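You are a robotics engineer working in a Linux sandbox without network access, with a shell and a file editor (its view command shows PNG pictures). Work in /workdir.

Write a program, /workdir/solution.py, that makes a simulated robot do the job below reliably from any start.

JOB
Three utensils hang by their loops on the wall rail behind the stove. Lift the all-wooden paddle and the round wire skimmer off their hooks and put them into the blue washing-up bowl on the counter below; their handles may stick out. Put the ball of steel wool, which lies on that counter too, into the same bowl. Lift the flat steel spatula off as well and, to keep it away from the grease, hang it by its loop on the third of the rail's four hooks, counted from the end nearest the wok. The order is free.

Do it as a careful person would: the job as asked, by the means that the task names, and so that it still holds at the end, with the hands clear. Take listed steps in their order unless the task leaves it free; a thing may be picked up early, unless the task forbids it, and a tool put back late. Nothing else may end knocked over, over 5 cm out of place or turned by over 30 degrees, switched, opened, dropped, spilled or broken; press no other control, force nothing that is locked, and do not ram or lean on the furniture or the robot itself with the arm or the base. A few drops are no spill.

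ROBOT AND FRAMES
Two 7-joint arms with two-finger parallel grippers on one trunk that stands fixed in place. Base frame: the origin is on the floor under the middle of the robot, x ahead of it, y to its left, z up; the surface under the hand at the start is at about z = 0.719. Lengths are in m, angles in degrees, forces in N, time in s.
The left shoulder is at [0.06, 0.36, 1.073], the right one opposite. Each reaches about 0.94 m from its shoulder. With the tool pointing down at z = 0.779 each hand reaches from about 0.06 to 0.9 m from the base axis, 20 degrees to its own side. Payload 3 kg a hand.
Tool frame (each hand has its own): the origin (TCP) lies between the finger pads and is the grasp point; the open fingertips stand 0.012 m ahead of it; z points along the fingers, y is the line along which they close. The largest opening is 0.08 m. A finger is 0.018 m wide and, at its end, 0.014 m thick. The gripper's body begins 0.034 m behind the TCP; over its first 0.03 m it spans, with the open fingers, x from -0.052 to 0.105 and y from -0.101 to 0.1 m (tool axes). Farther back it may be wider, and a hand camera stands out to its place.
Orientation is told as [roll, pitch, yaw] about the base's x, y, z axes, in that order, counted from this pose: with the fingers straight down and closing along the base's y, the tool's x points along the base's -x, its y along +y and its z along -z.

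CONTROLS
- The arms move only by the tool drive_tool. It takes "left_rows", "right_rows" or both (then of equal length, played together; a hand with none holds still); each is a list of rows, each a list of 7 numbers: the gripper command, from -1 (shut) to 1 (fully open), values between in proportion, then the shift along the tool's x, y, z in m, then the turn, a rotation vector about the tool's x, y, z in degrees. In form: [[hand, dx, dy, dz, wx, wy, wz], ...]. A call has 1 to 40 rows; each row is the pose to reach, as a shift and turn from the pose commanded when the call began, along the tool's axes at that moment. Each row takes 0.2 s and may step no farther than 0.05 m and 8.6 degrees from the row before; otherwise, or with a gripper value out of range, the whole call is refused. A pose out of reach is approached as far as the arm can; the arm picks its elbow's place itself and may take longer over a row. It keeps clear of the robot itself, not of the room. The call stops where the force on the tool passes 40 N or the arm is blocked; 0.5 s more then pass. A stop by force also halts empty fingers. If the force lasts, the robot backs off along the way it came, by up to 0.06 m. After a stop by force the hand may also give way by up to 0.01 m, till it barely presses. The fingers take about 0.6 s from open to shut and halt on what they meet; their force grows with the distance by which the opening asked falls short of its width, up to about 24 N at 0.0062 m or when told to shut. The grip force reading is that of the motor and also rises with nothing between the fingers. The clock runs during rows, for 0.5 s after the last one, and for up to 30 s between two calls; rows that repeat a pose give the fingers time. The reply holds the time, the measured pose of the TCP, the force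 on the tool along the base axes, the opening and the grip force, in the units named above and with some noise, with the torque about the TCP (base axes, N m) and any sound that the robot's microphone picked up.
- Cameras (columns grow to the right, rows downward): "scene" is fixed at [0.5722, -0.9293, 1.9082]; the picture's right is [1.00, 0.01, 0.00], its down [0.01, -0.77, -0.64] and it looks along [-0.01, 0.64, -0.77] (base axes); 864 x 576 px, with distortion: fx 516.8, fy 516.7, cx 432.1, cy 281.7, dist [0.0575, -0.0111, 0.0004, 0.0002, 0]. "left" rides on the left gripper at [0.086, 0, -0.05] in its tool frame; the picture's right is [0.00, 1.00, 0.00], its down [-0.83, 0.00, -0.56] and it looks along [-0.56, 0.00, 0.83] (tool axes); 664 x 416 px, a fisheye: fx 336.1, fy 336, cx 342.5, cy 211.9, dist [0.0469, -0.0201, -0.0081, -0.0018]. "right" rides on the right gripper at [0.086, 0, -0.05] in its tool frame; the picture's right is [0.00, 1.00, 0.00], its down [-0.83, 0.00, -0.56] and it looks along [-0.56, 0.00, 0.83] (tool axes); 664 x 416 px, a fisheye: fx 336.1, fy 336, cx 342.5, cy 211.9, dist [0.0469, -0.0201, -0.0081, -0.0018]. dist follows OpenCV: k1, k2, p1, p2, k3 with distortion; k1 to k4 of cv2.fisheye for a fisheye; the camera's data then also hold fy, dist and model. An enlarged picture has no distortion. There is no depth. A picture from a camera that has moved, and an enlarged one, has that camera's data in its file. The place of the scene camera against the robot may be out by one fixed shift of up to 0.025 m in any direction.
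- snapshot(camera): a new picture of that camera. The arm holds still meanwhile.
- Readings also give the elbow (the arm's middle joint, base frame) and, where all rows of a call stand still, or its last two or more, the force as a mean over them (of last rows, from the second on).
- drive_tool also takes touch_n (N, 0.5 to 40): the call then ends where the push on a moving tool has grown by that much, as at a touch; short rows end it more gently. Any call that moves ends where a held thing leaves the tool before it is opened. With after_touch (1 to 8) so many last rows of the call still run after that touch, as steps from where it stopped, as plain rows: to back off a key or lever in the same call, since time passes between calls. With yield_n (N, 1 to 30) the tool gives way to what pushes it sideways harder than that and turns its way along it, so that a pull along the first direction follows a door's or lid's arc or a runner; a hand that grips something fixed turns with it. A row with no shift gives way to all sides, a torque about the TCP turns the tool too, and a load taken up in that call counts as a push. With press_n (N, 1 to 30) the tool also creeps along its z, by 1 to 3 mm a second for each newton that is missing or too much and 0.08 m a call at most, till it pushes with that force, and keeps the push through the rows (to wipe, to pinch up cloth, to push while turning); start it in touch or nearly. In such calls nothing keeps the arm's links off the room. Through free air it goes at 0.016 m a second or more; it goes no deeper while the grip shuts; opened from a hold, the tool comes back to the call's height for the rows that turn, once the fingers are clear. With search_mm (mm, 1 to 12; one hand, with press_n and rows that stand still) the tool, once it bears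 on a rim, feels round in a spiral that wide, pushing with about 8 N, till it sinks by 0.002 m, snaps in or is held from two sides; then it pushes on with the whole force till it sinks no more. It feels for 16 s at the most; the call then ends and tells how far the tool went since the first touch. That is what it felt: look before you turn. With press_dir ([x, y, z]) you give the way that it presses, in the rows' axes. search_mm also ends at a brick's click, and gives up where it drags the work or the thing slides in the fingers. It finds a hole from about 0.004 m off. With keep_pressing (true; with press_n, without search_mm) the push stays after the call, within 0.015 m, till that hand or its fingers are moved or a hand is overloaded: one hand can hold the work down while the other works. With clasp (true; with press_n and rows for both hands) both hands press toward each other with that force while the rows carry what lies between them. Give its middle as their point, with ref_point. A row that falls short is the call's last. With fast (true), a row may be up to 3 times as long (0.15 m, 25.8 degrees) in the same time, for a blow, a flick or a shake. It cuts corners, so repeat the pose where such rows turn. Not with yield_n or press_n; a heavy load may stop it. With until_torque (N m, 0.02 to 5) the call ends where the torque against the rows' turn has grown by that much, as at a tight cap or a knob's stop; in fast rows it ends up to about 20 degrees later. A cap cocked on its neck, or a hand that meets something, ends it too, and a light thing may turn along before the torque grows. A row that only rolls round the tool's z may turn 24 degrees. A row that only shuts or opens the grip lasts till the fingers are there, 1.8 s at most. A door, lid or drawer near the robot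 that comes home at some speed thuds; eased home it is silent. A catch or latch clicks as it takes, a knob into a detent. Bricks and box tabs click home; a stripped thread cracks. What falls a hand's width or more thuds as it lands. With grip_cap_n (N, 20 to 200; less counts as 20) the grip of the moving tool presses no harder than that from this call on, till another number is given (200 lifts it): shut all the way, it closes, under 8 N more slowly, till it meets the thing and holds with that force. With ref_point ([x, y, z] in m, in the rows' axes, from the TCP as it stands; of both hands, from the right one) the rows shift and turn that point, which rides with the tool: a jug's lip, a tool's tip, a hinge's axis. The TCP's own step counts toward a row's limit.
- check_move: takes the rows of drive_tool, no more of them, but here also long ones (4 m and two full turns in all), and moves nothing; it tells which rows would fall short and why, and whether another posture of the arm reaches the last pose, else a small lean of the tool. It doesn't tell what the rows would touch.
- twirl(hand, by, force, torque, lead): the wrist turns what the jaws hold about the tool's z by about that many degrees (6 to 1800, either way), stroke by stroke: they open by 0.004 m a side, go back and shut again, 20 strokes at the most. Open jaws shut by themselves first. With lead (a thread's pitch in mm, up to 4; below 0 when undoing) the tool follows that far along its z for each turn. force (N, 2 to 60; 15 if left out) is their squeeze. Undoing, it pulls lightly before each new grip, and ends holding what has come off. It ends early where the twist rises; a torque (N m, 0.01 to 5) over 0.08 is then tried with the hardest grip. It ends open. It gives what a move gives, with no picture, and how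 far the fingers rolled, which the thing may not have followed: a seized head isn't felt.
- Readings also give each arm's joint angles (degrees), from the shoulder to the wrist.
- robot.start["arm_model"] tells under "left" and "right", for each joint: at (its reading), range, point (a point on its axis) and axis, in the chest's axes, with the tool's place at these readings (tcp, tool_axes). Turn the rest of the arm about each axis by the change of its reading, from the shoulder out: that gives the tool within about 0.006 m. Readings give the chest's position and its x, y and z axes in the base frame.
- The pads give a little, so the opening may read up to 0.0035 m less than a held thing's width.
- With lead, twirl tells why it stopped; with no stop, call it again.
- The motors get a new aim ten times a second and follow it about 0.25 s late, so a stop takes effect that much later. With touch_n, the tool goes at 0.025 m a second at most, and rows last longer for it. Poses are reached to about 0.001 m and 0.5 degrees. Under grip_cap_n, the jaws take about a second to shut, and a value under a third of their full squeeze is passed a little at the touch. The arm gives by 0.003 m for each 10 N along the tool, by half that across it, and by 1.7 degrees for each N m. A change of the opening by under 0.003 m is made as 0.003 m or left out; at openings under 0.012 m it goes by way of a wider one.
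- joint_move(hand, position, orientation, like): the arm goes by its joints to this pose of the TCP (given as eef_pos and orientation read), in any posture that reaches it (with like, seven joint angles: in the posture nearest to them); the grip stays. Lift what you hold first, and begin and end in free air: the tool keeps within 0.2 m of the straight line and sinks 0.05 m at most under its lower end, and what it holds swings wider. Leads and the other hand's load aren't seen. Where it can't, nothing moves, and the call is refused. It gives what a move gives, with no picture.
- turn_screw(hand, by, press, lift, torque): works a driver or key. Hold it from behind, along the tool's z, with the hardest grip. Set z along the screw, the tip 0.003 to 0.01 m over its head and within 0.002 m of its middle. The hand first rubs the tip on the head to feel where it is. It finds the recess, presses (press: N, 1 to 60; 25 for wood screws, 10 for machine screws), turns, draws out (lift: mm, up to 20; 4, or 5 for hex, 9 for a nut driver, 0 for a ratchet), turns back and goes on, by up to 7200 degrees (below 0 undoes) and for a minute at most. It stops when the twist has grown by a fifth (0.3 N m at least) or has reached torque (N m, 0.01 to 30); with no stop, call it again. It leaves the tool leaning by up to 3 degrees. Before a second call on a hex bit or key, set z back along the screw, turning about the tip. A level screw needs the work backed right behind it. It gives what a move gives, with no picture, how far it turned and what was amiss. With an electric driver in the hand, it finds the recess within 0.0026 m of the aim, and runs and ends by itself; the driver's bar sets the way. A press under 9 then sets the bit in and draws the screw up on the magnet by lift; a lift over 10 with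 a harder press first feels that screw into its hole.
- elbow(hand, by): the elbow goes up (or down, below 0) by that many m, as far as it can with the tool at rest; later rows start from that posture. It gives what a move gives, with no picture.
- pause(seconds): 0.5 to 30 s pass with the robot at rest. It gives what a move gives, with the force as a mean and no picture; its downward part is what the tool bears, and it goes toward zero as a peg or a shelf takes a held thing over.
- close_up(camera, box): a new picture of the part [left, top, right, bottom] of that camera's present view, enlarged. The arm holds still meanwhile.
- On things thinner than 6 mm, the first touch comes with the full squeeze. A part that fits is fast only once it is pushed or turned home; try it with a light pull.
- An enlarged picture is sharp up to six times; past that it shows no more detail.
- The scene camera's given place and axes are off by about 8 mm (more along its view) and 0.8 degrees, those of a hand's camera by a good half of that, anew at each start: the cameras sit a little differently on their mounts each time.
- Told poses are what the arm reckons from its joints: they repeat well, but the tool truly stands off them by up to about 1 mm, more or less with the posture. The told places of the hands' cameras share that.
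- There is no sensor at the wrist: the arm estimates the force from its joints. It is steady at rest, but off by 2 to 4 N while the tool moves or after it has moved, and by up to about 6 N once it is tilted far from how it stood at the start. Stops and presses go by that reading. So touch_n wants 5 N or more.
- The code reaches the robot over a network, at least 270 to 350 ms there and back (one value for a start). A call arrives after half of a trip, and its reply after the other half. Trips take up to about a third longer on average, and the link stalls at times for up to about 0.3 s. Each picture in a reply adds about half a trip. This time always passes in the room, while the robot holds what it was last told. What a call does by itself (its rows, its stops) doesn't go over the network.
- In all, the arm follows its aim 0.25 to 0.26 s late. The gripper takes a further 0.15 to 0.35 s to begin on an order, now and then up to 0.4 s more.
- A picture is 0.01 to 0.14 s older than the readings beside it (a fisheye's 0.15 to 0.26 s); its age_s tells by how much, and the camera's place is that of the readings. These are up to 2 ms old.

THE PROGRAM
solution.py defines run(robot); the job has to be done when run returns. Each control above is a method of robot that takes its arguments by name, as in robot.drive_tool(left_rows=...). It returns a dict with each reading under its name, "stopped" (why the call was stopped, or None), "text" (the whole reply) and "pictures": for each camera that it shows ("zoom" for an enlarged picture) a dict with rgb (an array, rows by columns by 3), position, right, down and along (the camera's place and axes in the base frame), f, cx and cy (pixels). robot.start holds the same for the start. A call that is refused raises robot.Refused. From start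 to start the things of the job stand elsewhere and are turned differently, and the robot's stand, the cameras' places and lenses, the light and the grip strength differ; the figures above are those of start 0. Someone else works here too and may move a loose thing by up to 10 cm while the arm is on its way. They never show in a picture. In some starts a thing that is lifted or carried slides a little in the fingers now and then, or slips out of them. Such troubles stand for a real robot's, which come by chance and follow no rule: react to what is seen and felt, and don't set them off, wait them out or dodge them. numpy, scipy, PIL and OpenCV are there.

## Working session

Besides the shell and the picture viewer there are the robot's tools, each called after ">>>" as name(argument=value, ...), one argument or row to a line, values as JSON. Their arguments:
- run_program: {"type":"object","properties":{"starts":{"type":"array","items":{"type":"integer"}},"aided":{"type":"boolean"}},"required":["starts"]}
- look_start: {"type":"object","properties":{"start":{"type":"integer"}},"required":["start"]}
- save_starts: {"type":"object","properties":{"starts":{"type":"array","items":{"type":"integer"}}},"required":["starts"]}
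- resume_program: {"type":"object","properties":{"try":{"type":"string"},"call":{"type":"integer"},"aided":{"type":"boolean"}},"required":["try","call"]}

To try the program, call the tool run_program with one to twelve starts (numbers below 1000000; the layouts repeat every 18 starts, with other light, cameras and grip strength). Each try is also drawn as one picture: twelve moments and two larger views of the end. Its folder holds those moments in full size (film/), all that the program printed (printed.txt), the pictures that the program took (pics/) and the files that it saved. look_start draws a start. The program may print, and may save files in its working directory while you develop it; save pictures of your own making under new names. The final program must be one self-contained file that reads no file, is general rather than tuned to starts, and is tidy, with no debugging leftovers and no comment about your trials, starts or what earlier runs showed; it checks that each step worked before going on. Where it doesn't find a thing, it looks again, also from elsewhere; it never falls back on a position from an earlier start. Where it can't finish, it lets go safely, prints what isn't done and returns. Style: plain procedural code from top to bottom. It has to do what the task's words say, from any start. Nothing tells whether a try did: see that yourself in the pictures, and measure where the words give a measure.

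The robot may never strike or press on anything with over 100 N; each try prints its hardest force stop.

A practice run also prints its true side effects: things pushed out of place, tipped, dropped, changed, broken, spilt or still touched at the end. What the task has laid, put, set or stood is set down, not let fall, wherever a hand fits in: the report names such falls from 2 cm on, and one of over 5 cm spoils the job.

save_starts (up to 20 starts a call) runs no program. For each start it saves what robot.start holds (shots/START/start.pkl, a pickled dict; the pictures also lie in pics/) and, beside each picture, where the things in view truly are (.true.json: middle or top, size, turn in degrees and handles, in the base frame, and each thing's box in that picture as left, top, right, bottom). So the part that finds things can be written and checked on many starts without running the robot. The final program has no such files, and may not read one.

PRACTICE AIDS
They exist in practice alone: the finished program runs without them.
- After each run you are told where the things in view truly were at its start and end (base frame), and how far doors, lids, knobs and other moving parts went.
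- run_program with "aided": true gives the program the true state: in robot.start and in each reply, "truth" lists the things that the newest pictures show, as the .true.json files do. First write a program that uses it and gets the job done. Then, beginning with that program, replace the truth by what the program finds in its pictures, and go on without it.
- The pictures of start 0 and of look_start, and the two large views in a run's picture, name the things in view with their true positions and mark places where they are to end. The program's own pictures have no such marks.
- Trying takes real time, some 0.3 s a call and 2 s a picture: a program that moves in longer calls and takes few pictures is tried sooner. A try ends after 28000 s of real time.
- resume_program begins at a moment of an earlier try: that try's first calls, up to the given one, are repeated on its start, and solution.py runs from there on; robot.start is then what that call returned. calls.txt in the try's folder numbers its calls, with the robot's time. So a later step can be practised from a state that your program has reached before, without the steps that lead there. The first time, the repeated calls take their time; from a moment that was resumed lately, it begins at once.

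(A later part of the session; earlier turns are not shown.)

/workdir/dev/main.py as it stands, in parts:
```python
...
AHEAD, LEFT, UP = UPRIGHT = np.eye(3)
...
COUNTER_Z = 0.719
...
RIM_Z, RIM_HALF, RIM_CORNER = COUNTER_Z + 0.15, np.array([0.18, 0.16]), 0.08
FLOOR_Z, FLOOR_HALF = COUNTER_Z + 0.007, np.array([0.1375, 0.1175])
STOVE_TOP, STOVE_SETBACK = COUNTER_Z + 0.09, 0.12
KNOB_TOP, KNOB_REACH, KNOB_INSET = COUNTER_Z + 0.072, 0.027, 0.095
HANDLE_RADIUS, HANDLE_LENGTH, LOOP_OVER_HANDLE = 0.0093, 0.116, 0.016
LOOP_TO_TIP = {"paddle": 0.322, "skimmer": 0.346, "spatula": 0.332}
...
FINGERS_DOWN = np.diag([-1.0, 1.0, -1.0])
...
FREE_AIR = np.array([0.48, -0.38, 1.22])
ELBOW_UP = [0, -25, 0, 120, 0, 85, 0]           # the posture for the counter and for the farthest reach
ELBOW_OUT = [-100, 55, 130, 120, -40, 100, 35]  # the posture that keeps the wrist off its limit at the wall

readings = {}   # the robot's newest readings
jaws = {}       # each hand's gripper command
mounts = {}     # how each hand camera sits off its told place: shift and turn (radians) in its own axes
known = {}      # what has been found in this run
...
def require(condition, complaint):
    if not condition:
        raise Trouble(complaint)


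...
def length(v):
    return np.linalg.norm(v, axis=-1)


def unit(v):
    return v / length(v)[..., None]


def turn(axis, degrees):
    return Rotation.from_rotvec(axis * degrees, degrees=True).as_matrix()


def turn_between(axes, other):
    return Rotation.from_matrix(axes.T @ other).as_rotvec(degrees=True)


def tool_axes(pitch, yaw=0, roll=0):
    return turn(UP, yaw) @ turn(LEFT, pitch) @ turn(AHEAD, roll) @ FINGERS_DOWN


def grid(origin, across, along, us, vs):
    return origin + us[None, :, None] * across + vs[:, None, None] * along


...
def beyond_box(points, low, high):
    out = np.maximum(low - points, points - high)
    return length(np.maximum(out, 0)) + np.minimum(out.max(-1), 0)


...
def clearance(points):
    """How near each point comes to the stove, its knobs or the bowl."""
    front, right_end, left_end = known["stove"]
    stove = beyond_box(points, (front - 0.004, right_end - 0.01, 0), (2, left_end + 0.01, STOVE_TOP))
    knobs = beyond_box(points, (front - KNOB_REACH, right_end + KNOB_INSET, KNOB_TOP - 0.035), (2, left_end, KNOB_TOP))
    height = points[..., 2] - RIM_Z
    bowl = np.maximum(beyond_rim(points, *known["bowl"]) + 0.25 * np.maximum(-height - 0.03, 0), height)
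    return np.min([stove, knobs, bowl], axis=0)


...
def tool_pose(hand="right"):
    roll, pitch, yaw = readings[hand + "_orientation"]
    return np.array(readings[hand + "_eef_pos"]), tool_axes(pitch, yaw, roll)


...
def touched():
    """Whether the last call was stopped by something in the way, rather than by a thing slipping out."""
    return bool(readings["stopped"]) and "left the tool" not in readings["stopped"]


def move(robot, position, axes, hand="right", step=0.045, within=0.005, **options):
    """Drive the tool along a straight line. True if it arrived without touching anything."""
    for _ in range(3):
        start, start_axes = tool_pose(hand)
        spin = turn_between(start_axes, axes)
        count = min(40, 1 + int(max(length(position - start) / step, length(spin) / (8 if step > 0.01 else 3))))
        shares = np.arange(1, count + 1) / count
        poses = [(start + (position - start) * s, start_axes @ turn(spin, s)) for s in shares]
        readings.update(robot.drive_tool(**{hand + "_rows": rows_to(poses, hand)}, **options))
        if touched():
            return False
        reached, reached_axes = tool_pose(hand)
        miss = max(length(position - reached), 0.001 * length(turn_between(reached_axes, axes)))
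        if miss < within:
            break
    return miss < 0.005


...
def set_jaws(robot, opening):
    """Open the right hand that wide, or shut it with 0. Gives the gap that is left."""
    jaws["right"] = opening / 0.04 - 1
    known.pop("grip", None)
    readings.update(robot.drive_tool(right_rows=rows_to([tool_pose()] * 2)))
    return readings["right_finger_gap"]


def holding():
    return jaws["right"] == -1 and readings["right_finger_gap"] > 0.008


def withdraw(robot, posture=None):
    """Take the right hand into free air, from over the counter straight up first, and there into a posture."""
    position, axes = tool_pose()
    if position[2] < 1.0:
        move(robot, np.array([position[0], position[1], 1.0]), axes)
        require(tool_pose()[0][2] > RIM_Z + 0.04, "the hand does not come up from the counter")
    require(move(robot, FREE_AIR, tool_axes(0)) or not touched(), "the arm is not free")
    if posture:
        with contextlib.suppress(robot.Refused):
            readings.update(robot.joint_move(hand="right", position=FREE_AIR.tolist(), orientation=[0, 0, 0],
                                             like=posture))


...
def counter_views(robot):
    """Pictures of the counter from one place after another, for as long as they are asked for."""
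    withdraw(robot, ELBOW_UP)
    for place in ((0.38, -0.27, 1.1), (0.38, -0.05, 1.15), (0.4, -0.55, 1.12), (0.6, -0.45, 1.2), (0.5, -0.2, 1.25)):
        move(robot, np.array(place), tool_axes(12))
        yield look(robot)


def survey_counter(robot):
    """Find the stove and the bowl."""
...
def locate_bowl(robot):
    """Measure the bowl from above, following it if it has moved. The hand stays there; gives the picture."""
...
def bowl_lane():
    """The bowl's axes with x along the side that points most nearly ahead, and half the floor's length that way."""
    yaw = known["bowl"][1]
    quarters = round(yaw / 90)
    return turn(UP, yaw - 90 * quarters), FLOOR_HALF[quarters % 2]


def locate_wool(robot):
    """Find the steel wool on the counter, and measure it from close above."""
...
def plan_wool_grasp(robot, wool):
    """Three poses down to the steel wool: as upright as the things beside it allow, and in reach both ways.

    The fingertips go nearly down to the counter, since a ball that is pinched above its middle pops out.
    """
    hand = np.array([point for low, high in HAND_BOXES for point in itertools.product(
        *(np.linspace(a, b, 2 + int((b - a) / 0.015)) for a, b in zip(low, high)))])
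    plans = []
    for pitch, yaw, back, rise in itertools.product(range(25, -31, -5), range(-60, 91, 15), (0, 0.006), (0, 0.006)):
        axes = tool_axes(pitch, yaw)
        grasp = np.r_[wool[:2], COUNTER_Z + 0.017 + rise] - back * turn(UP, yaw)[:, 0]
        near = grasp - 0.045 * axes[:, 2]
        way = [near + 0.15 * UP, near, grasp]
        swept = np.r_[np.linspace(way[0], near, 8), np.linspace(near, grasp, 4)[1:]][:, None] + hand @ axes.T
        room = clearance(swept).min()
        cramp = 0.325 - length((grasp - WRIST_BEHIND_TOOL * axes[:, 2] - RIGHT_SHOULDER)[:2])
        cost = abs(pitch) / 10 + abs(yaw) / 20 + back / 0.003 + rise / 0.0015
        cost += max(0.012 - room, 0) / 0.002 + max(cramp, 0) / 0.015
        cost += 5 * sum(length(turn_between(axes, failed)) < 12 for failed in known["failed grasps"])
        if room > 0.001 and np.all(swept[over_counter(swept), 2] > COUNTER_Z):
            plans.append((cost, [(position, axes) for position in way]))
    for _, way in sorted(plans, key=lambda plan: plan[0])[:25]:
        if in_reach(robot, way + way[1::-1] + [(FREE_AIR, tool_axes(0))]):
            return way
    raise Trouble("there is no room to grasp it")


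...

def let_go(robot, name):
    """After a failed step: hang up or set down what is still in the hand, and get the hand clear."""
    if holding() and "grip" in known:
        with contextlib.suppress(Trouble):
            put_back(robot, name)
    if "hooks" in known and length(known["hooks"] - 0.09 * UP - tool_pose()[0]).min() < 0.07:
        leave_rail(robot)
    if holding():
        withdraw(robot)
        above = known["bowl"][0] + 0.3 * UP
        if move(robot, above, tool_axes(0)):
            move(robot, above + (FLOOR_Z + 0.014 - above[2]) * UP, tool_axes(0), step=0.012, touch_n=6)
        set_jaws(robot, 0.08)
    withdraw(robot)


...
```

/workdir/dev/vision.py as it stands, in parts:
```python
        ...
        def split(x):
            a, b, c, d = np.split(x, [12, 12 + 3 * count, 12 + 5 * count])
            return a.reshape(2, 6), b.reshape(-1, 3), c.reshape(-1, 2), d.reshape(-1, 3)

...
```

```bash
cd /workdir/dev && cat > e19.py <<'E'
import numpy as np, kin, main as M
from scipy.optimize import least_squares
from scipy.spatial.transform import Rotation as Rot
np.set_printoptions(precision=2,suppress=True,linewidth=200)
rg=np.array(kin.AM['right']['range'])
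def swivel(pts):
    S,E,W=pts[1],pts[3],pts[5]; n=M.unit(W-S); up=M.unit(M.UP-n*n[2]); r=np.cross(n,up); e=E-S
    return np.degrees(np.arctan2(e@r,e@up))
def ik(p,R,sw,q0):
    def f(q):
        a,A,pts=kin.fk(q); return np.r_[(a-p)*100,Rot.from_matrix(R.T@A).as_rotvec(degrees=True)*.5,(swivel(pts)-sw)*.2]
    s=least_squares(f,q0); return s.x,np.abs(s.fun).max()
for q in (M.ELBOW_UP,M.ELBOW_OUT,[-80,78,133,116,-56,120,50]): print(q,swivel(kin.fk(q)[2]),kin.fk(q)[2][3])
for (x,y,p) in [(0.336,-0.2,-20),(0.336,-0.14,-20),(0.336,-0.08,-25),(0.336,0.0,-25),(0.386,-0.15,-20),(0.386,-0.08,-20),(0.374,0,-25),(0.437,-0.2,-20),(0.437,-0.11,-20),(0.31,-0.28,0),(0.34,-0.56,0)]:
    print(x,y,p)
    for sw in (0,20,40,60,80):
        q=np.array([-80,78,133,116,-56,120,50.]) if sw>10 else np.array([-100,30,130,120,-20,90,20.])
        a=M.tool_axes(p); g=np.array([x,y,.736]); near=g-.045*a[:,2]
        way=[(M.FREE_AIR,M.tool_axes(0)),(np.array([x+.02,y,1.1]),M.tool_axes(0)),(np.array([x,y,.95]),M.tool_axes(0)),(near,a),(g,a)]
        out=[];prev=way[0]
        for w in way:
            for s in (.25,.5,.75,1):
                q,e=ik(prev[0]+(w[0]-prev[0])*s,prev[1]@M.turn(M.turn_between(prev[1],w[1]),s),sw,q)
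            prev=w; out.append(q.round().astype(int))
        print('  ',sw,*[str(o.tolist()) for o in out[1:]],kin.fk(q)[2][3])
E
python3 e19.py
```

```text
[0, -25, 0, 120, 0, 85, 0] -0.004772904821260838 [ 0.   -0.36  1.39]
[-100, 55, 130, 120, -40, 100, 35] 62.99680666950069 [ 0.08 -0.6   1.3 ]
[-80, 78, 133, 116, -56, 120, 50] 97.98010622708114 [ 0.17 -0.64  1.19]
0.336 -0.2 -20
   0 [-152, 40, 180, 151, 0, 69, 28] [-150, 30, 180, 168, 0, 42, 30] [-154, -12, 180, 158, -133, 12, 158] [-153, -23, 180, 151, -143, 15, 169] [ 0.24 -0.27  1.33]
   20 [-126, 43, 158, 151, -15, 71, 43] [-120, 35, 145, 167, -27, 46, 49] [-41, 23, 58, 163, -123, 28, 134] [-23, 29, 40, 156, -131, 30, 141] [ 0.27 -0.39  1.32]
   40 [-106, 51, 142, 149, -29, 77, 56] [-101, 47, 124, 165, -47, 57, 64] [-59, 40, 70, 166, -122, 44, 120] [-47, 44, 56, 159, -129, 45, 125] [ 0.28 -0.5   1.27]
   60 [-89, 64, 133, 148, -41, 87, 67] [-89, 64, 113, 163, -61, 71, 74] [-69, 59, 71, 168, -125, 60, 109] [-61, 61, 61, 162, -132, 59, 112] [ 0.27 -0.59  1.19]
   80 [-76, 78, 129, 146, -51, 100, 78] [-82, 82, 108, 161, -70, 88, 81] [-77, 76, 68, 170, -130, 75, 99] [-72, 78, 60, 164, -137, 73, 100] [ 0.23 -0.64  1.1 ]
0.336 -0.14 -20
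   0 [-143, 33, 180, 147, 0, 67, 37] [-141, 23, 180, 162, 0, 40, 39] [-146, -14, 180, 154, -116, 12, 149] [-146, -24, 180, 148, -127, 14, 161] [ 0.23 -0.25  1.33]
   20 [-114, 37, 154, 146, -16, 69, 51] [-103, 29, 138, 161, -28, 45, 59] [-25, 24, 55, 158, -112, 30, 134] [-11, 31, 39, 152, -121, 30, 141] [ 0.28 -0.35  1.31]
   40 [-91, 47, 137, 145, -31, 76, 65] [-83, 44, 117, 159, -48, 56, 74] [-44, 41, 69, 160, -114, 47, 125] [-34, 45, 56, 154, -121, 47, 129] [ 0.31 -0.45  1.26]
   60 [-76, 61, 128, 143, -44, 86, 76] [-73, 62, 109, 157, -62, 71, 83] [-53, 60, 72, 162, -118, 64, 117] [-47, 63, 63, 157, -125, 62, 119] [ 0.32 -0.53  1.18]
   80 [-63, 76, 125, 141, -54, 99, 86] [-67, 80, 106, 156, -72, 88, 90] [-60, 79, 71, 164, -125, 79, 108] [-57, 80, 64, 159, -131, 77, 108] [ 0.3  -0.59  1.09]
0.336 -0.08 -25
   0 [-137, 26, 180, 141, 0, 65, 43] [-135, 15, 180, 156, 0, 40, 45] [-135, -17, 180, 151, -107, 18, 150] [-137, -26, 180, 144, -116, 19, 158] [ 0.21 -0.21  1.32]
   20 [-100, 31, 147, 140, -17, 68, 58] [-84, 24, 126, 154, -28, 44, 66] [-8, 26, 50, 153, -108, 36, 141] [2, 32, 38, 147, -116, 36, 146] [ 0.28 -0.3   1.31]
   40 [-77, 43, 130, 139, -33, 75, 72] [-66, 41, 109, 152, -49, 56, 81] [-28, 43, 67, 154, -112, 53, 134] [-20, 47, 56, 149, -119, 52, 136] [ 0.33 -0.39  1.26]
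   60 [-62, 58, 123, 137, -46, 86, 83] [-59, 60, 104, 150, -63, 71, 90] [-37, 61, 72, 156, -118, 70, 126] [-33, 64, 64, 151, -124, 68, 127] [ 0.35 -0.46  1.18]
   80 [-51, 74, 121, 135, -56, 99, 92] [-53, 79, 103, 149, -73, 87, 96] [-44, 80, 73, 158, -125, 85, 118] [-42, 82, 66, 153, -131, 82, 117] [ 0.35 -0.52  1.09]
0.336 0.0 -25
   0 [-129, 15, 180, 131, 0, 64, 51] [-127, 5, 180, 145, 0, 41, 53] [-127, -21, 180, 142, -88, 20, 138] [-129, -30, 180, 136, -97, 19, 145] [ 0.2  -0.18  1.31]
   20 [-77, 23, 133, 130, -18, 67, 65] [-52, 20, 104, 143, -28, 45, 73] [9, 29, 43, 143, -97, 37, 137] [15, 35, 34, 138, -103, 36, 141] [ 0.28 -0.25  1.29]
   40 [-56, 38, 118, 129, -35, 75, 78] [-44, 39, 97, 141, -49, 56, 88] [-11, 45, 63, 144, -104, 55, 134] [-6, 49, 54, 139, -110, 53, 135] [ 0.34 -0.32  1.24]
   60 [-44, 55, 114, 127, -49, 86, 89] [-40, 59, 97, 139, -64, 71, 96] [-21, 63, 71, 145, -111, 72, 129] [-18, 66, 64, 140, -117, 69, 129] [ 0.37 -0.38  1.17]
   80 [-35, 72, 116, 125, -60, 99, 97] [-37, 78, 100, 138, -75, 87, 102] [-28, 82, 75, 146, -120, 88, 122] [-27, 84, 69, 142, -126, 85, 121] [ 0.38 -0.43  1.08]
0.386 -0.15 -20
   0 [-149, 26, 180, 141, 0, 65, 31] [-147, 16, 180, 156, 0, 40, 33] [-153, -17, 180, 149, -116, 10, 142] [-153, -27, 180, 142, -127, 11, 153] [ 0.25 -0.26  1.32]
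   20 [-113, 31, 148, 141, -17, 68, 46] [-98, 25, 128, 155, -28, 44, 53] [-26, 26, 50, 153, -112, 27, 127] [-14, 33, 37, 147, -120, 28, 133] [ 0.29 -0.37  1.3 ]
   40 [-89, 43, 130, 139, -33, 75, 59] [-80, 41, 110, 153, -49, 56, 68] [-46, 43, 66, 155, -114, 44, 118] [-37, 47, 55, 149, -120, 44, 121] [ 0.31 -0.46  1.25]
   60 [-75, 58, 123, 137, -46, 86, 70] [-72, 60, 104, 151, -63, 71, 78] [-56, 61, 71, 157, -118, 61, 109] [-50, 64, 63, 151, -124, 60, 111] [ 0.31 -0.54  1.18]
   80 [-63, 74, 122, 135, -56, 99, 79] [-67, 79, 103, 150, -73, 87, 84] [-63, 80, 72, 159, -124, 77, 101] [-60, 82, 65, 153, -130, 74, 101] [ 0.28 -0.6   1.08]
0.386 -0.08 -20
   0 [-141, 19, 180, 135, 0, 64, 39] [-139, 9, 180, 149, 0, 40, 41] [-144, -20, 180, 145, -97, 12, 131] [-145, -29, 180, 138, -108, 12, 141] [ 0.24 -0.23  1.31]
   20 [-95, 26, 139, 134, -18, 67, 54] [-74, 21, 113, 148, -28, 45, 61] [-11, 28, 45, 146, -101, 29, 126] [-2, 35, 35, 141, -109, 29, 131] [ 0.3  -0.32  1.29]
   40 [-73, 40, 122, 132, -34, 75, 67] [-62, 40, 102, 145, -49, 56, 76] [-31, 44, 64, 148, -106, 47, 121] [-24, 48, 54, 143, -113, 46, 124] [ 0.33 -0.41  1.25]
   60 [-60, 56, 117, 131, -48, 86, 78] [-57, 59, 100, 143, -63, 71, 85] [-41, 62, 71, 149, -112, 64, 115] [-36, 65, 64, 144, -118, 62, 116] [ 0.35 -0.48  1.17]
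   80 [-50, 73, 118, 129, -59, 99, 86] [-52, 78, 101, 142, -74, 87, 91] [-47, 81, 74, 151, -120, 80, 108] [-45, 83, 68, 146, -125, 77, 108] [ 0.34 -0.53  1.08]
0.374 0 -25
   0 [-133, 11, 180, 127, 0, 64, 47] [-131, 1, 180, 140, 0, 41, 49] [-132, -23, 180, 139, -88, 18, 134] [-133, -31, 180, 133, -96, 18, 140] [ 0.22 -0.19  1.3 ]
   20 [-71, 21, 124, 126, -19, 67, 62] [-45, 20, 93, 139, -28, 46, 69] [7, 31, 41, 139, -97, 36, 133] [13, 37, 33, 134, -103, 35, 136] [ 0.29 -0.26  1.28]
   40 [-53, 37, 112, 124, -35, 75, 75] [-42, 39, 93, 137, -49, 57, 83] [-13, 46, 61, 140, -104, 53, 129] [-8, 50, 53, 135, -110, 51, 131] [ 0.34 -0.33  1.24]
   60 [-43, 54, 111, 123, -50, 86, 85] [-40, 58, 95, 135, -64, 71, 92] [-23, 64, 70, 141, -112, 70, 124] [-20, 67, 64, 137, -117, 67, 124] [ 0.37 -0.4   1.16]
   80 [-35, 71, 114, 121, -61, 99, 92] [-37, 78, 98, 133, -75, 88, 97] [-30, 83, 75, 143, -121, 86, 117] [-29, 85, 69, 139, -126, 82, 116] [ 0.38 -0.44  1.07]
0.437 -0.2 -20
   0 [-158, 22, 180, 137, 0, 65, 22] [-157, 12, 180, 153, 0, 40, 23] [-164, -20, 180, 145, -123, 7, 139] [-163, -29, 180, 138, -134, 8, 150] [ 0.27 -0.29  1.31]
   20 [-117, 28, 143, 137, -18, 67, 37] [-100, 23, 121, 151, -28, 44, 44] [-34, 27, 46, 149, -115, 23, 118] [-23, 34, 35, 143, -122, 24, 124] [ 0.29 -0.41  1.3 ]
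   40 [-94, 41, 126, 135, -34, 75, 50] [-85, 40, 106, 149, -49, 56, 59] [-55, 44, 64, 152, -115, 40, 107] [-46, 48, 54, 146, -121, 40, 111] [ 0.29 -0.51  1.25]
   60 [-80, 57, 120, 133, -47, 86, 61] [-78, 59, 102, 147, -63, 71, 68] [-65, 62, 70, 154, -119, 57, 98] [-59, 65, 62, 148, -124, 55, 100] [ 0.28 -0.58  1.17]
   80 [-69, 73, 119, 132, -58, 99, 69] [-73, 79, 102, 146, -74, 87, 73] [-73, 81, 71, 156, -124, 72, 89] [-69, 83, 65, 150, -130, 70, 90] [ 0.24 -0.63  1.08]
0.437 -0.11 -20
   0 [-148, 15, 180, 130, 0, 64, 32] [-146, 5, 180, 145, 0, 40, 34] [-152, -22, 180, 142, -99, 9, 125] [-153, -31, 180, 134, -109, 10, 135] [ 0.27 -0.25  1.3 ]
   20 [-94, 23, 132, 130, -19, 67, 47] [-72, 20, 104, 144, -28, 45, 54] [-16, 29, 43, 143, -102, 27, 119] [-8, 36, 34, 137, -109, 26, 124] [ 0.31 -0.35  1.29]
   40 [-73, 38, 117, 128, -35, 75, 60] [-63, 39, 97, 141, -49, 56, 69] [-36, 45, 62, 145, -107, 44, 113] [-29, 50, 53, 139, -113, 43, 116] [ 0.33 -0.44  1.24]
   60 [-62, 55, 114, 126, -49, 86, 70] [-60, 59, 97, 139, -64, 71, 77] [-47, 63, 70, 146, -113, 61, 107] [-42, 66, 63, 141, -118, 59, 108] [ 0.33 -0.51  1.17]
   80 [-53, 72, 116, 125, -60, 99, 78] [-56, 78, 100, 138, -75, 87, 83] [-54, 82, 74, 148, -120, 77, 99] [-51, 84, 68, 143, -125, 74, 99] [ 0.32 -0.56  1.07]
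0.31 -0.28 0
   0 [-164, 52, 180, 158, 0, 74, 16] [-162, 45, 180, 177, 0, 48, 18] [-162, -7, 180, 177, 0, -4, 18] [-162, -22, 180, 173, 0, -15, 18] [ 0.25 -0.3   1.34]
   20 [-144, 54, 164, 157, -13, 76, 30] [-144, 47, 155, 176, -24, 51, 34] [-66, 22, 59, 168, -88, 19, 79] [-45, 30, 38, 161, -105, 18, 95] [ 0.25 -0.48  1.31]
   40 [-126, 60, 151, 156, -25, 81, 42] [-127, 56, 135, 175, -43, 60, 48] [-83, 40, 70, 168, -95, 37, 78] [-68, 44, 55, 162, -107, 36, 87] [ 0.22 -0.57  1.27]
   60 [-110, 70, 141, 155, -36, 90, 54] [-115, 69, 121, 173, -57, 73, 59] [-91, 58, 72, 169, -100, 56, 76] [-82, 61, 60, 164, -110, 54, 80] [ 0.17 -0.64  1.19]
   80 [-96, 82, 135, 153, -45, 101, 65] [-106, 85, 113, 171, -66, 89, 66] [-98, 77, 71, 170, -106, 74, 72] [-93, 77, 61, 166, -115, 71, 74] [ 0.12 -0.68  1.1 ]
0.34 -0.56 0
   0 [-214, 35, 180, 148, 0, 67, -34] [-216, 25, 180, 164, 0, 41, -36] [-216, -12, 180, 164, 0, 4, -36] [-216, -23, 180, 161, 0, -4, -36] [ 0.22 -0.48  1.33]
   20 [-185, 39, 155, 147, -16, 70, -19] [-180, 30, 140, 163, -27, 45, -16] [-103, 25, 52, 157, -71, 20, 15] [-90, 32, 36, 151, -85, 18, 27] [ 0.11 -0.58  1.3 ]
   40 [-163, 48, 138, 146, -31, 76, -6] [-160, 45, 119, 160, -48, 56, -1] [-122, 42, 66, 156, -85, 38, 21] [-112, 47, 55, 151, -94, 37, 27] [ 0.02 -0.63  1.25]
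   60 [-147, 62, 129, 144, -43, 87, 6] [-149, 62, 110, 158, -62, 71, 9] [-131, 61, 72, 156, -93, 57, 21] [-125, 64, 63, 152, -101, 54, 25] [-0.05 -0.65  1.18]
   80 [-134, 76, 126, 142, -53, 100, 15] [-143, 81, 106, 157, -72, 88, 15] [-137, 80, 74, 156, -101, 75, 19] [-134, 82, 66, 153, -108, 72, 20] [-0.1  -0.64  1.09]
```

```bash
cd /workdir && python3 - <<'E'
import glob,re,collections
import numpy as np
E=[]
for d in sorted(glob.glob('runs/01[5-9]_*')+glob.glob('runs/02[01]_*')):
    try: L=open(d+'/log.txt').read()
    except: continue
    m=re.search(r'> find_stove \(np.float64\(([\d.-]+)\), np.float64\(([\d.-]+)\), np.float64\(([\d.-]+)\)',L)
    if not m: continue
    f,r,l=map(float,m.groups())
    ft=min((0.382,0.432,0.482),key=lambda v:abs(v-f)); rt=min((-0.21,-0.16),key=lambda v:abs(v-r))
    E.append((1e3*(f-ft),1e3*(r-rt),l))
E=np.array(E); print(len(E)); print(collections.Counter(E[:,0].round())); print(collections.Counter(E[:,1].round())); print(E[:,2].min(),E[:,2].max())
n=0
for d in sorted(glob.glob('runs/01[5-9]_*')+glob.glob('runs/02[01]_*')):
    try: L=open(d+'/log.txt').read().split('\n')
    except: continue
    for a,b in zip(L,L[1:]+['']):
        if '/withdraw t' in a and '/withdraw t' not in b:
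            p=np.array(eval(re.search(r'\[[^\]]*\]',a).group(0)))
            if np.linalg.norm(p-[0.48,-0.38,1.22])>0.006: print(d,a[:150])
E
```

```text
49
Counter({np.float64(0.0): 17, np.float64(-2.0): 15, np.float64(2.0): 12, np.float64(4.0): 3, np.float64(8.0): 1, np.float64(6.0): 1})
Counter({np.float64(0.0): 36, np.float64(-5.0): 7, np.float64(5.0): 6})
0.22000000000000097 0.30500000000000094
runs/021_start5 72 settle/bring/pick_wool/withdraw t 130.3 [0.3866, -0.1949, 1.0342] [1.2, -25.7, 11.9] F [-2.9, -0.8, -2.3] gap 0.0374 q [34, -16, 0, 140, 164, -33, 
runs/021_start5 106 settle/let_go/withdraw t 165.8 [0.5382, -0.2679, 0.9987] [1.7, -23.2, 2.6] F [-4.2, -0.1, -0.6] gap 0.0374 q [160, -9, -144, 118, 164, -33, -156] 
runs/021_start5 114 settle/let_go/withdraw t 174.7 [0.5382, -0.2679, 0.9997] [1.7, -23.2, 2.6] F [-3.9, -0.6, -1.5] gap 0.0801 q [160, -9, -144, 118, 164, -33, -156] 
runs/021_start5 123 settle/bring/grasp_handle/withdraw t 188.2 [0.5827, -0.1011, 0.998] [-14.7, 7.0, 134.0] F [-1.1, -0.2, 0.6] gap 0.0801 q [22, 5, 4, 129, -5, 30, -
```

```bash
cd /workdir/dev && cp main.py main_v4.py && python3 - <<'E'
s=open('main.py').read()
def rep(a,b):
    global s
    assert s.count(a)==1,(s.count(a),a)
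    s=s.replace(a,b)
rep("KNOB_TOP, KNOB_REACH, KNOB_INSET = COUNTER_Z + 0.072, 0.027, 0.095\n",
    "KNOB_Z, KNOB_HALF, KNOB_INSETS = COUNTER_Z + 0.059, np.array([0.027, 0.03, 0.021]), (0.155, 0.525)\n")
rep('''ELBOW_UP = [0, -25, 0, 120, 0, 85, 0]           # the posture for the counter and for the farthest reach
ELBOW_OUT = [-100, 55, 130, 120, -40, 100, 35]  # the posture that keeps the wrist off its limit at the wall
''','''ELBOW_UP = [0, -25, 0, 120, 0, 85, 0]           # the posture for the farthest reach
ELBOW_OUT = [-100, 55, 130, 120, -40, 100, 35]  # the posture that keeps the wrist off its limit at the wall
ELBOW_LOW = [-80, 78, 133, 116, -56, 120, 50]   # the posture that keeps the wrist bent down at the counter
''')
rep('''def grid(origin,''','''def steps_between(start, end, count):
    """Evenly spaced poses (position and axes) that lead from one pose to another."""
    spin = turn_between(start[1], end[1])
    return [(start[0] + (end[0] - start[0]) * share, start[1] @ turn(spin, share))
            for share in np.arange(1, count + 1) / count]


def grid(origin,''')
rep('''    stove = beyond_box(points, (front - 0.004, right_end - 0.01, 0), (2, left_end + 0.01, STOVE_TOP))
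    knobs = beyond_box(points, (front - KNOB_REACH, right_end + KNOB_INSET, KNOB_TOP - 0.035), (2, left_end, KNOB_TOP))
''','''    stove = beyond_box(points, (front - 0.002, right_end - 0.01, 0), (2, left_end + 0.01, STOVE_TOP))
    knobs = [beyond_box(points - (front, right_end + inset, KNOB_Z), -KNOB_HALF, KNOB_HALF) for inset in KNOB_INSETS]
''')
rep("np.min([stove, knobs, bowl], axis=0)","np.min([stove, *knobs, bowl], axis=0)")
rep('''        shares = np.arange(1, count + 1) / count
        poses = [(start + (position - start) * s, start_axes @ turn(spin, s)) for s in shares]
''','''        poses = steps_between((start, start_axes), (position, axes), count)
''')
rep('''    require(move(robot, FREE_AIR, tool_axes(0)) or not touched(), "the arm is not free")
''','''    move(robot, FREE_AIR, tool_axes(0))
    require(not touched() and length(tool_pose()[0] - FREE_AIR) < 0.15, "the arm is not free")
''')
rep('''    withdraw(robot, ELBOW_UP)
    for place in''','''    withdraw(robot, ELBOW_LOW)
    for place in''')
rep("range(25, -31, -5)","range(25, -41, -5)")
rep('''        near = grasp - 0.045 * axes[:, 2]
        way = [near + 0.15 * UP, near, grasp]
        swept = np.r_[np.linspace(way[0], near, 8), np.linspace(near, grasp, 4)[1:]][:, None] + hand @ axes.T
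''','''        way = [(grasp + 0.22 * UP, tool_axes(max(pitch, 0), yaw)), (grasp - 0.045 * axes[:, 2], axes), (grasp, axes)]
        swept = np.array([p + hand @ a.T for p, a in steps_between(*way[:2], 8) + steps_between(*way[1:], 3)])
''')
rep("max(0.012 - room, 0) / 0.002","max(0.008 - room, 0) / 0.0015")
rep("plans.append((cost, [(position, axes) for position in way]))","plans.append((cost, way))")
rep('''    if holding():
        withdraw(robot)
        above = known["bowl"][0] + 0.3 * UP
        if move(robot, above, tool_axes(0)):
            move(robot, above + (FLOOR_Z + 0.014 - above[2]) * UP, tool_axes(0), step=0.012, touch_n=6)
        set_jaws(robot, 0.08)
    withdraw(robot)
''','''    if holding():
        set_down(robot)
    withdraw(robot)
''')
rep('''def let_go(robot, name):''','''def set_down(robot):
    """Lower what is in the hand, into the bowl if the arm gets there, and let go once it is down."""
    with contextlib.suppress(Trouble):
        withdraw(robot)
        move(robot, known["bowl"][0] + 0.3 * UP, tool_axes(0))
    position, axes = tool_pose()
    down = move(robot, np.r_[position[:2], FLOOR_Z + 0.014], axes, step=0.012, touch_n=7)
    require(down or touched(), "what is in the hand cannot be set down")
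    set_jaws(robot, 0.08)


def let_go(robot, name):''')
open('main.py','w').write(s)
E
cat > e14.py <<'E'
import numpy as np, importlib, time
from scipy.spatial.transform import Rotation
M=importlib.import_module('main'); M.in_reach=lambda *a: True
for front,re_,bowl in ((0.432,-0.16,(0.657,-0.41,-10)),(0.382,-0.21,(0.57,-0.47,0))):
    M.known.update({'stove':(front,re_,0.3),'bowl':(np.array([*bowl[:2],M.RIM_Z]),bowl[2]),'failed grasps':[]})
    dys=(0.25,0.155,0.1,0.045,0.01,-0.03,-0.08,-0.14,-0.3); print('       ',''.join('%-14s'%d for d in dys))
    for dx in (-0.073,-0.058,-0.046,-0.037,-0.01):
        row=[]
        for dy in dys:
            w=np.array([front+dx,re_+dy,0.741])
            if dx>-0.036 and dy>-0.035: row.append(' '*14); continue
            try:
                t=time.time(); g=M.plan_wool_grasp(None,w)[2]; t=time.time()-t; e=Rotation.from_matrix(g[1]@M.FINGERS_DOWN).as_euler('xyz',degrees=True).round()
                row.append('%4d,%3d,b%1.0f%s '%(e[1],e[2],1e3*np.linalg.norm((g[0]-w)[:2]),'hi' if g[0][2]>0.74 else '  '))
            except M.Trouble: row.append('    none      ')
        print('%6.3f'%dx,''.join(row),flush=True)
print(t)
E
time python3 e14.py
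```

```text
        0.25          0.155         0.1           0.045         0.01          -0.03         -0.08         -0.14         -0.3          
-0.073    0,  0,b0    -20,  0,b0      0,  0,b0      0,  0,b0      0,  0,b0      0,  0,b0      0,  0,b0      5,  0,b0      5,  0,b0   
-0.058  -10,  0,b0    -35,  0,b0    -10,  0,b0    -10,  0,b0    -10,  0,b0    -10,  0,b0      0,  0,b0      0,  0,b0      0,  0,b0   
-0.046  -25,  0,b0    -40,  0,b6    -25,  0,b0    -25,  0,b0    -25,  0,b0      0,  0,b0      0,  0,b0      0,  0,b0      0,  0,b0   
-0.037  -35,  0,b0    -40,  0,b0    -35,  0,b0    -35,  0,b0    -30,  0,b0      0,  0,b0      0,  0,b0      0,  0,b0      0,  0,b0   
-0.010                                                                                      -10, 15,b0      0,  0,b0    -20,  0,b0   
        0.25          0.155         0.1           0.045         0.01          -0.03         -0.08         -0.14         -0.3          
-0.073    0,  0,b0    -20,  0,b0      0,  0,b0      5,  0,b0      5,  0,b0      5,  0,b0     15,  0,b0     10,  0,b0      5,  0,b0   
-0.058  -10,  0,b0    -35,  0,b0    -10,  0,b0    -10,  0,b0      0,  0,b6     10,  0,b0     10,  0,b0      0,  0,b0      0,  0,b0   
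-0.046  -25,  0,b0    -40,  0,b6    -25,  0,b0    -25,  0,b0    -25,-15,b0      5,  0,b0      5,  0,b0     -5,  0,b0    -10,  0,b0   
-0.037  -35,  0,b0    -40,  0,b0    -35,  0,b0    -35,  0,b0    -30,  0,b0      0,  0,b0      0,  0,b0    -10,-15,b0    -15,  0,b0   
-0.010                                                                                      -25,  0,b6    -25,-60,b6    -30,  0,b6   
3.310455322265625
real	4m55.349s
user	4m21.978s
sys	0m33.390s
```

```bash
cd /workdir/dev && sed -i 's|cost = abs(pitch) / 10 + abs(yaw) / 20|cost = (pitch / 15) ** 2 + abs(yaw) / 20|' main.py && cat > e16.py <<'E'

def run(robot):
    readings.update(robot.start); jaws.update(left=1.0, right=1.0); mounts.update(left=np.zeros(6), right=np.zeros(6))
    known["failed grasps"] = []; survey_counter(robot)
    real = locate_wool(robot)
    rg = np.array(robot.start['arm_model']['right']['range'])
    front, right_end, _ = known['stove']; print('stove', front, right_end, 'wool', real.round(3))
    for dx, dy in [(-0.04, 0.25), (-0.04, 0.155), (-0.058, 0.155), (-0.04, 0.1), (-0.04, 0.045), (-0.04, 0.005), (-0.04, -0.03), (-0.06, 0.03), (-0.07, -0.05), (-0.07, -0.13), (-0.07, -0.22), (-0.07, -0.33), (-0.05, -0.42), (-0.01, -0.08), (0.0, -0.2)]:
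        wool = np.array([front + dx, right_end + dy, 0.741])
        if length((wool - real)[:2]) < 0.125: continue
        withdraw(robot, ELBOW_LOW)
        move(robot, np.array([wool[0] + 0.02, wool[1], 1.1]), tool_axes(10))
        move(robot, np.array([wool[0] + 0.02, wool[1], 0.97]), tool_axes(10))
        try: high, near, grasp = plan_wool_grasp(robot, wool)
        except Trouble as t:
            print('P', wool[:2].round(3), t); continue
        e = Rotation.from_matrix(grasp[1] @ FINGERS_DOWN).as_euler('xyz', degrees=True).round()
        s = ''; m = []; q6 = []
        for p, o in ((high, {}), (near, dict(step=0.01, within=0.002, touch_n=9)), (grasp, dict(step=0.005, touch_n=7)), (near, dict(step=0.02)), (high, {}), ((high[0] + 0.04 * UP, high[1]), {}), ((FREE_AIR, tool_axes(0)), {})):
            s += '+' if move(robot, *p, **o) else 'T%.0f' % (1e3 * length(tool_pose()[0] - p[0])) if touched() else '-'
            q = np.array(readings['right_joint angles']); mm = np.minimum(q - rg[:, 0], rg[:, 1] - q)
            m.append((int(mm.min()), int(mm.argmin() + 1))); q6.append(q[5])
            if p is grasp: qg, el = q.round().astype(int).tolist(), np.round(readings['right_elbow'], 2)
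        print('P', wool[:2].round(3), e[1:], s, min(m), 'q6min', round(min(q6)), qg, el, 'end q2', round(q[1]))
    withdraw(robot, ELBOW_LOW)
    locate_bowl(robot); lane = bowl_lane()[0]
    for pitch in (-15, 8):
        axes = lane @ tool_axes(pitch); spot = known["bowl"][0] + 0.035 * lane[:, 0] + (FLOOR_Z + 0.016 - RIM_Z) * UP
        print('bowl', move(robot, spot + 0.2 * UP, axes), move(robot, spot + 0.05 * UP, axes, step=0.01, touch_n=8), move(robot, spot, axes, step=0.004, touch_n=5), np.round(readings['right_joint angles']), readings['right_elbow'])
        move(robot, tool_pose()[0] + 0.25 * UP, axes)
    withdraw(robot)
E
cd .. && cat dev/main.py dev/e16.py > solution.py
```

```text
(no output)
```

>>> run_program(
  starts=[0,7,1,14],
)

```text
start 0: the program ran to its end; ended at 446 s after 206 calls; force stops 1, the hardest at 40 N; side effects: none; picture: runs/025_start0/film.png
truly, at the start (base frame, m): wooden rice paddle middle [0.858, -0.42, 1.222], turned -90.0 degrees; washing up bowl middle [0.637, -0.428, 0.794], turned -91.0 degrees; noodle skimmer middle [0.859, -0.29, 1.21], turned -90.0 degrees; steel scourer middle [0.342, -0.567, 0.737], turned -148.0 degrees; wok spatula middle [0.858, -0.16, 1.217], turned -90.0 degrees; utensil peg three top [0.858, -0.42, 1.383], turned -90.0 degrees
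truly, at the end (base frame, m): wooden rice paddle middle [0.858, -0.42, 1.222], turned -90.0 degrees; washing up bowl middle [0.637, -0.428, 0.794], turned -91.0 degrees; noodle skimmer middle [0.859, -0.29, 1.21], turned -90.0 degrees; steel scourer middle [0.342, -0.567, 0.737], turned -148.0 degrees; wok spatula middle [0.858, -0.16, 1.217], turned -90.0 degrees; utensil peg three top [0.858, -0.42, 1.383], turned -90.0 degrees; sticky rice pot middle [0.58, -0.055, 0.943], turned 0.0 degrees
truly, parts that move: right ring knob turns from 0 (shut) to 160 (open) degrees: -0 at the start, -0 to -0 on the way, -0 at the end; left ring knob turns from 0 (shut) to 160 (open) degrees: -0 at the start, -0 to -0 on the way, -0 at the end; stove cupboard left door turns from 0 (shut) to 105 (open) degrees: 0 at the start, 0 to 0 on the way, 0 at the end; stove cupboard right door turns from 0 (shut) to 105 (open) degrees: 0 at the start, 0 to 0 on the way, 0 at the end; extractor fan switch turns from -10 (shut) to 10 (open) degrees: -10 at the start, -10 to -10 on the way, -10 at the end
stove 0.3820000000000001 -0.2049999999999994 wool [ 0.344 -0.562  0.741]
P [0.342 0.045] [-30.   0.] +++++++ (0, 7) q6min -5 [107, 47, -46, 139, -31, -5, 106] [ 0.04 -0.08  1.25] end q2 -43
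P [ 0.342 -0.05 ] [-40.   0.] +++++++ (0, 7) q6min 71 [-37, 93, 63, 153, -151, 100, 118] [ 0.36 -0.49  1.02] end q2 80
P [ 0.324 -0.05 ] [-35.   0.] +++++++ (0, 7) q6min 70 [-37, 93, 64, 154, -145, 99, 118] [ 0.35 -0.49  1.02] end q2 81
P [ 0.342 -0.105] [-30.   0.] +++++++ (0, 7) q6min 75 [-46, 79, 64, 157, -138, 83, 119] [ 0.33 -0.54  1.1 ] end q2 78
P [ 0.342 -0.16 ] [-15.   0.] +++++++ (5, 6) q6min -28 [-95, -40, 132, 162, -39, -28, 86] [ 0.14 -0.12  1.28] end q2 55
P [ 0.342 -0.2  ] there is no room to grasp it
P [ 0.342 -0.235] [5. 0.] ++T39++++ (10, 4) q6min 19 [-45, 23, 50, 161, -62, 19, 66] [ 0.23 -0.44  1.34] end q2 49
P [ 0.322 -0.175] [-5.  0.] +++++++ (3, 3) q6min 1 [-91, -31, 149, 153, 103, 11, -41] [ 0.11 -0.14  1.31] end q2 -29
P [ 0.312 -0.255] [15.  0.] +++++++ (13, 4) q6min 78 [-83, 82, 65, 157, -96, 78, 72] [ 0.17 -0.67  1.08] end q2 73
P [ 0.312 -0.335] [20.  0.] +++++++ (14, 4) q6min 80 [-96, 78, 65, 157, -90, 80, 57] [ 0.1  -0.68  1.1 ] end q2 66
P [ 0.312 -0.425] [20.  0.] +++++++ (15, 4) q6min 81 [-109, 74, 67, 156, -90, 81, 43] [ 0.03 -0.68  1.13] end q2 58
P [ 0.372 -0.285] [ 5. 30.] +++++++ (14, 4) q6min 58 [-76, 63, 64, 154, -96, 58, 42] [ 0.21 -0.63  1.18] end q2 54
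P [ 0.382 -0.405] [0. 0.] +++++++ (9, 4) q6min 12 [-53, 28, 27, 154, -87, 12, 58] [ 0.22 -0.51  1.32] end q2 36
bowl True True False [ -72.   81.   68.  112. -102.   55.   44.] [0.2319, -0.637, 1.0909]
bowl True True True [-61.  81.  68.  98. -78.  74.  32.] [0.282, -0.5989, 1.0939]

start 7: the program ran to its end; ended at 282 s after 143 calls; force stops 0; side effects: none; picture: runs/025_start7/film.png
truly, at the start (base frame, m): wooden rice paddle middle [0.858, -0.42, 1.222], turned -90.0 degrees; washing up bowl middle [0.57, -0.499, 0.794], turned 0.0 degrees; noodle skimmer middle [0.859, -0.29, 1.21], turned -90.0 degrees; steel scourer middle [0.312, -0.279, 0.737], turned 179.0 degrees; wok spatula middle [0.858, -0.16, 1.217], turned -90.0 degrees; utensil peg three top [0.858, -0.42, 1.383], turned -90.0 degrees
truly, at the end (base frame, m): wooden rice paddle middle [0.858, -0.42, 1.222], turned -90.0 degrees; washing up bowl middle [0.563, -0.499, 0.794], turned 0.0 degrees; noodle skimmer middle [0.859, -0.29, 1.21], turned -90.0 degrees; steel scourer middle [0.312, -0.279, 0.737], turned 179.0 degrees; wok spatula middle [0.858, -0.16, 1.217], turned -90.0 degrees; utensil peg three top [0.858, -0.42, 1.383], turned -90.0 degrees
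truly, parts that move: right ring knob turns from 0 (shut) to 160 (open) degrees: -0 at the start, -0 to -0 on the way, -0 at the end; left ring knob turns from 0 (shut) to 160 (open) degrees: -0 at the start, -0 to -0 on the way, -0 at the end; stove cupboard left door turns from 0 (shut) to 105 (open) degrees: 0 at the start, 0 to 0 on the way, 0 at the end; stove cupboard right door turns from 0 (shut) to 105 (open) degrees: 0 at the start, 0 to 0 on the way, 0 at the end; filter tap lever turns from 0 (shut) to 90 (open) degrees: 0 at the start, 0 to 0 on the way, 0 at the end
stove 0.3780000000000001 -0.2149999999999994 wool [ 0.31  -0.282  0.741]
P [0.338 0.035] [-30.   0.] +++++++ (0, 7) q6min -7 [109, 47, -46, 142, -24, -7, 100] [ 0.03 -0.09  1.25] end q2 -44
P [ 0.338 -0.06 ] [-40.   0.] +++++++ (0, 7) q6min 71 [-38, 92, 62, 154, -151, 100, 118] [ 0.35 -0.5   1.02] end q2 79
P [ 0.32 -0.06] [-35.   0.] +++++++ (0, 7) q6min 70 [-40, 93, 63, 155, -147, 98, 118] [ 0.35 -0.5   1.02] end q2 78
P [ 0.338 -0.115] [-30.   0.] +++++++ (1, 6) q6min -32 [-69, -55, 127, 161, -23, -32, 97] [ 0.02 -0.07  1.21] end q2 -25
P [ 0.308 -0.435] there is no room to grasp it
P [ 0.308 -0.545] [10.  0.] +++++++ (16, 2) q6min 83 [-134, 82, 68, 156, -103, 83, 21] [-0.11 -0.64  1.09] end q2 53
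P [ 0.328 -0.635] [0. 0.] +++++++ (14, 2) q6min 69 [-137, 80, 67, 147, -104, 69, 10] [-0.12 -0.63  1.09] end q2 47
P [ 0.378 -0.415] there is no room to grasp it
bowl True True True [ -88.   81.   67.  122. -104.   53.   38.] [0.1478, -0.674, 1.0921]
bowl True True True [-76.  77.  68. 110. -80.  72.  28.] [0.2118, -0.6459, 1.115]

start 1: the program ran to its end; ended at 401 s after 172 calls; force stops 0; side effects: none; picture: runs/025_start1/film.png
truly, at the start (base frame, m): wooden rice paddle middle [0.958, -0.42, 1.222], turned -90.0 degrees; washing up bowl middle [0.695, -0.44, 0.794], turned -116.0 degrees; noodle skimmer middle [0.959, -0.29, 1.21], turned -90.0 degrees; steel scourer middle [0.413, -0.401, 0.737], turned -12.0 degrees; wok spatula middle [0.958, -0.16, 1.217], turned -90.0 degrees; utensil peg three top [0.958, -0.42, 1.383], turned -90.0 degrees
truly, at the end (base frame, m): wooden rice paddle middle [0.958, -0.42, 1.222], turned -90.0 degrees; washing up bowl middle [0.693, -0.44, 0.794], turned -116.0 degrees; noodle skimmer middle [0.959, -0.29, 1.21], turned -90.0 degrees; steel scourer middle [0.413, -0.401, 0.737], turned -12.0 degrees; wok spatula middle [0.958, -0.16, 1.217], turned -90.0 degrees; utensil peg three top [0.958, -0.42, 1.383], turned -90.0 degrees
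truly, parts that move: right ring knob turns from 0 (shut) to 160 (open) degrees: -0 at the start, -0 to -0 on the way, -0 at the end; left ring knob turns from 0 (shut) to 160 (open) degrees: -0 at the start, -0 to -0 on the way, -0 at the end; stove cupboard left door turns from 0 (shut) to 105 (open) degrees: 0 at the start, 0 to 0 on the way, 0 at the end; stove cupboard right door turns from 0 (shut) to 105 (open) degrees: 0 at the start, 0 to 0 on the way, 0 at the end
stove 0.4880000000000002 -0.2149999999999994 wool [ 0.416 -0.404  0.741]
P [0.448 0.035] [-30.   0.] +++++++ (0, 7) q6min 64 [-17, 72, 64, 125, -120, 69, 118] [ 0.38 -0.38  1.14] end q2 78
P [ 0.448 -0.06 ] [-40.   0.] +++++++ (0, 7) q6min 78 [-36, 78, 64, 141, -142, 80, 118] [ 0.36 -0.48  1.1 ] end q2 82
P [ 0.43 -0.06] [-35.   0.] +++++++ (0, 7) q6min 76 [-37, 79, 65, 142, -138, 80, 116] [ 0.36 -0.49  1.1 ] end q2 80
P [ 0.448 -0.115] [-30.   0.] +++++++ (5, 7) q6min 66 [-44, 70, 63, 144, -132, 66, 113] [ 0.33 -0.52  1.15] end q2 74
P [ 0.448 -0.17 ] [-30.   0.] +++++++ (10, 7) q6min 63 [-55, 70, 62, 148, -137, 63, 108] [ 0.3  -0.57  1.15] end q2 69
P [ 0.448 -0.21 ] [-30.   0.] +++++++ (12, 7) q6min 59 [-62, 67, 61, 150, -139, 60, 106] [ 0.27 -0.6   1.16] end q2 64
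P [ 0.448 -0.245] [0. 0.] +++++++ (26, 4) q6min 54 [-64, 64, 63, 143, -95, 54, 74] [ 0.26 -0.6   1.18] end q2 60
P [ 0.428 -0.185] [-10.   0.] +++++++ (21, 7) q6min 37 [-45, 50, 55, 144, -104, 39, 97] [ 0.3  -0.5   1.24] end q2 56
P [ 0.418 -0.265] [0. 0.] +++++++ (19, 4) q6min 42 [-62, 52, 58, 148, -93, 42, 75] [ 0.25 -0.57  1.23] end q2 54
P [ 0.418 -0.545] [0. 0.] +++++++ (20, 2) q6min 67 [-115, 79, 68, 143, -101, 67, 28] [-0.01 -0.68  1.1 ] end q2 53
P [ 0.438 -0.635] [0. 0.] +++++++ (16, 2) q6min 70 [-116, 82, 70, 132, -98, 70, 16] [-0.01 -0.68  1.09] end q2 54
P [ 0.478 -0.295] [-10.  15.] +++++++ (27, 4) q6min 38 [-67, 57, 57, 142, -105, 39, 60] [ 0.24 -0.6   1.21] end q2 50
bowl True True True [ -64.   83.   68.   98. -101.   60.   66.] [0.268, -0.611, 1.0791]
bowl True True True [-55.  84.  69.  81. -74.  75.  48.] [0.3048, -0.5759, 1.074]

start 14: the program ran to its end; ended at 365 s after 160 calls; force stops 0; side effects: none; picture: runs/025_start14/film.png
truly, at the start (base frame, m): wooden rice paddle middle [0.958, -0.42, 1.222], turned -90.0 degrees; washing up bowl middle [0.718, -0.422, 0.794], turned -84.0 degrees; noodle skimmer middle [0.959, -0.29, 1.21], turned -90.0 degrees; steel scourer middle [0.43, -0.455, 0.737], turned -6.0 degrees; wok spatula middle [0.958, -0.16, 1.217], turned -90.0 degrees; utensil peg three top [0.958, -0.42, 1.383], turned -90.0 degrees
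truly, at the end (base frame, m): wooden rice paddle middle [0.958, -0.42, 1.222], turned -90.0 degrees; washing up bowl middle [0.718, -0.422, 0.794], turned -84.0 degrees; noodle skimmer middle [0.959, -0.29, 1.21], turned -90.0 degrees; steel scourer middle [0.43, -0.455, 0.737], turned -6.0 degrees; wok spatula middle [0.958, -0.16, 1.217], turned -90.0 degrees; utensil peg three top [0.958, -0.42, 1.383], turned -90.0 degrees
truly, parts that move: right ring knob turns from 0 (shut) to 160 (open) degrees: -0 at the start, -0 to -0 on the way, -0 at the end; left ring knob turns from 0 (shut) to 160 (open) degrees: -0 at the start, -0 to -0 on the way, -0 at the end; stove cupboard left door turns from 0 (shut) to 105 (open) degrees: 0 at the start, 0 to 0 on the way, 0 at the end; stove cupboard right door turns from 0 (shut) to 105 (open) degrees: 0 at the start, 0 to 0 on the way, 0 at the end
stove 0.4840000000000002 -0.2099999999999994 wool [ 0.43  -0.457  0.741]
P [0.444 0.04 ] [-30.   0.] +++++++ (0, 7) q6min 60 [-16, 73, 64, 125, -121, 70, 118] [ 0.38 -0.38  1.13] end q2 78
P [ 0.444 -0.055] [-40.   0.] +++++++ (0, 7) q6min 77 [-35, 79, 64, 141, -142, 81, 118] [ 0.36 -0.48  1.1 ] end q2 81
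P [ 0.426 -0.055] [-35.   0.] +++++++ (0, 7) q6min 76 [-37, 80, 66, 142, -138, 81, 116] [ 0.36 -0.49  1.09] end q2 81
P [ 0.444 -0.11 ] [-30.   0.] +++++++ (5, 7) q6min 68 [-44, 71, 64, 144, -132, 68, 113] [ 0.34 -0.52  1.14] end q2 75
P [ 0.444 -0.165] [-30.   0.] +++++++ (10, 7) q6min 65 [-55, 71, 62, 148, -137, 65, 108] [ 0.3  -0.57  1.14] end q2 70
P [ 0.444 -0.205] [-30.   0.] +++++++ (12, 7) q6min 61 [-61, 68, 61, 151, -139, 61, 106] [ 0.27 -0.59  1.16] end q2 65
P [ 0.444 -0.24 ] [0. 0.] +++++++ (25, 4) q6min 54 [-64, 65, 63, 143, -95, 54, 75] [ 0.26 -0.6   1.17] end q2 62
P [ 0.424 -0.18 ] [-10.   0.] +++++++ (21, 7) q6min 38 [-44, 50, 55, 144, -104, 39, 98] [ 0.3  -0.5   1.24] end q2 57
P [ 0.414 -0.26 ] [0. 0.] +++++++ (18, 4) q6min 42 [-62, 52, 58, 148, -93, 42, 76] [ 0.25 -0.57  1.23] end q2 54
P [ 0.434 -0.63 ] [0. 0.] +++++++ (17, 2) q6min 69 [-117, 82, 69, 133, -98, 69, 17] [-0.02 -0.68  1.09] end q2 53
P [ 0.474 -0.29 ] [-10.  15.] +++++++ (26, 4) q6min 36 [-66, 55, 56, 142, -105, 38, 62] [ 0.24 -0.59  1.22] end q2 50
bowl True True False [-59.  82.  66.  93. -91.  51.  30.] [0.2899, -0.592, 1.0829]
bowl True True True [-45.  83.  65.  74. -73.  77.  18.] [0.338, -0.531, 1.0779]
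```

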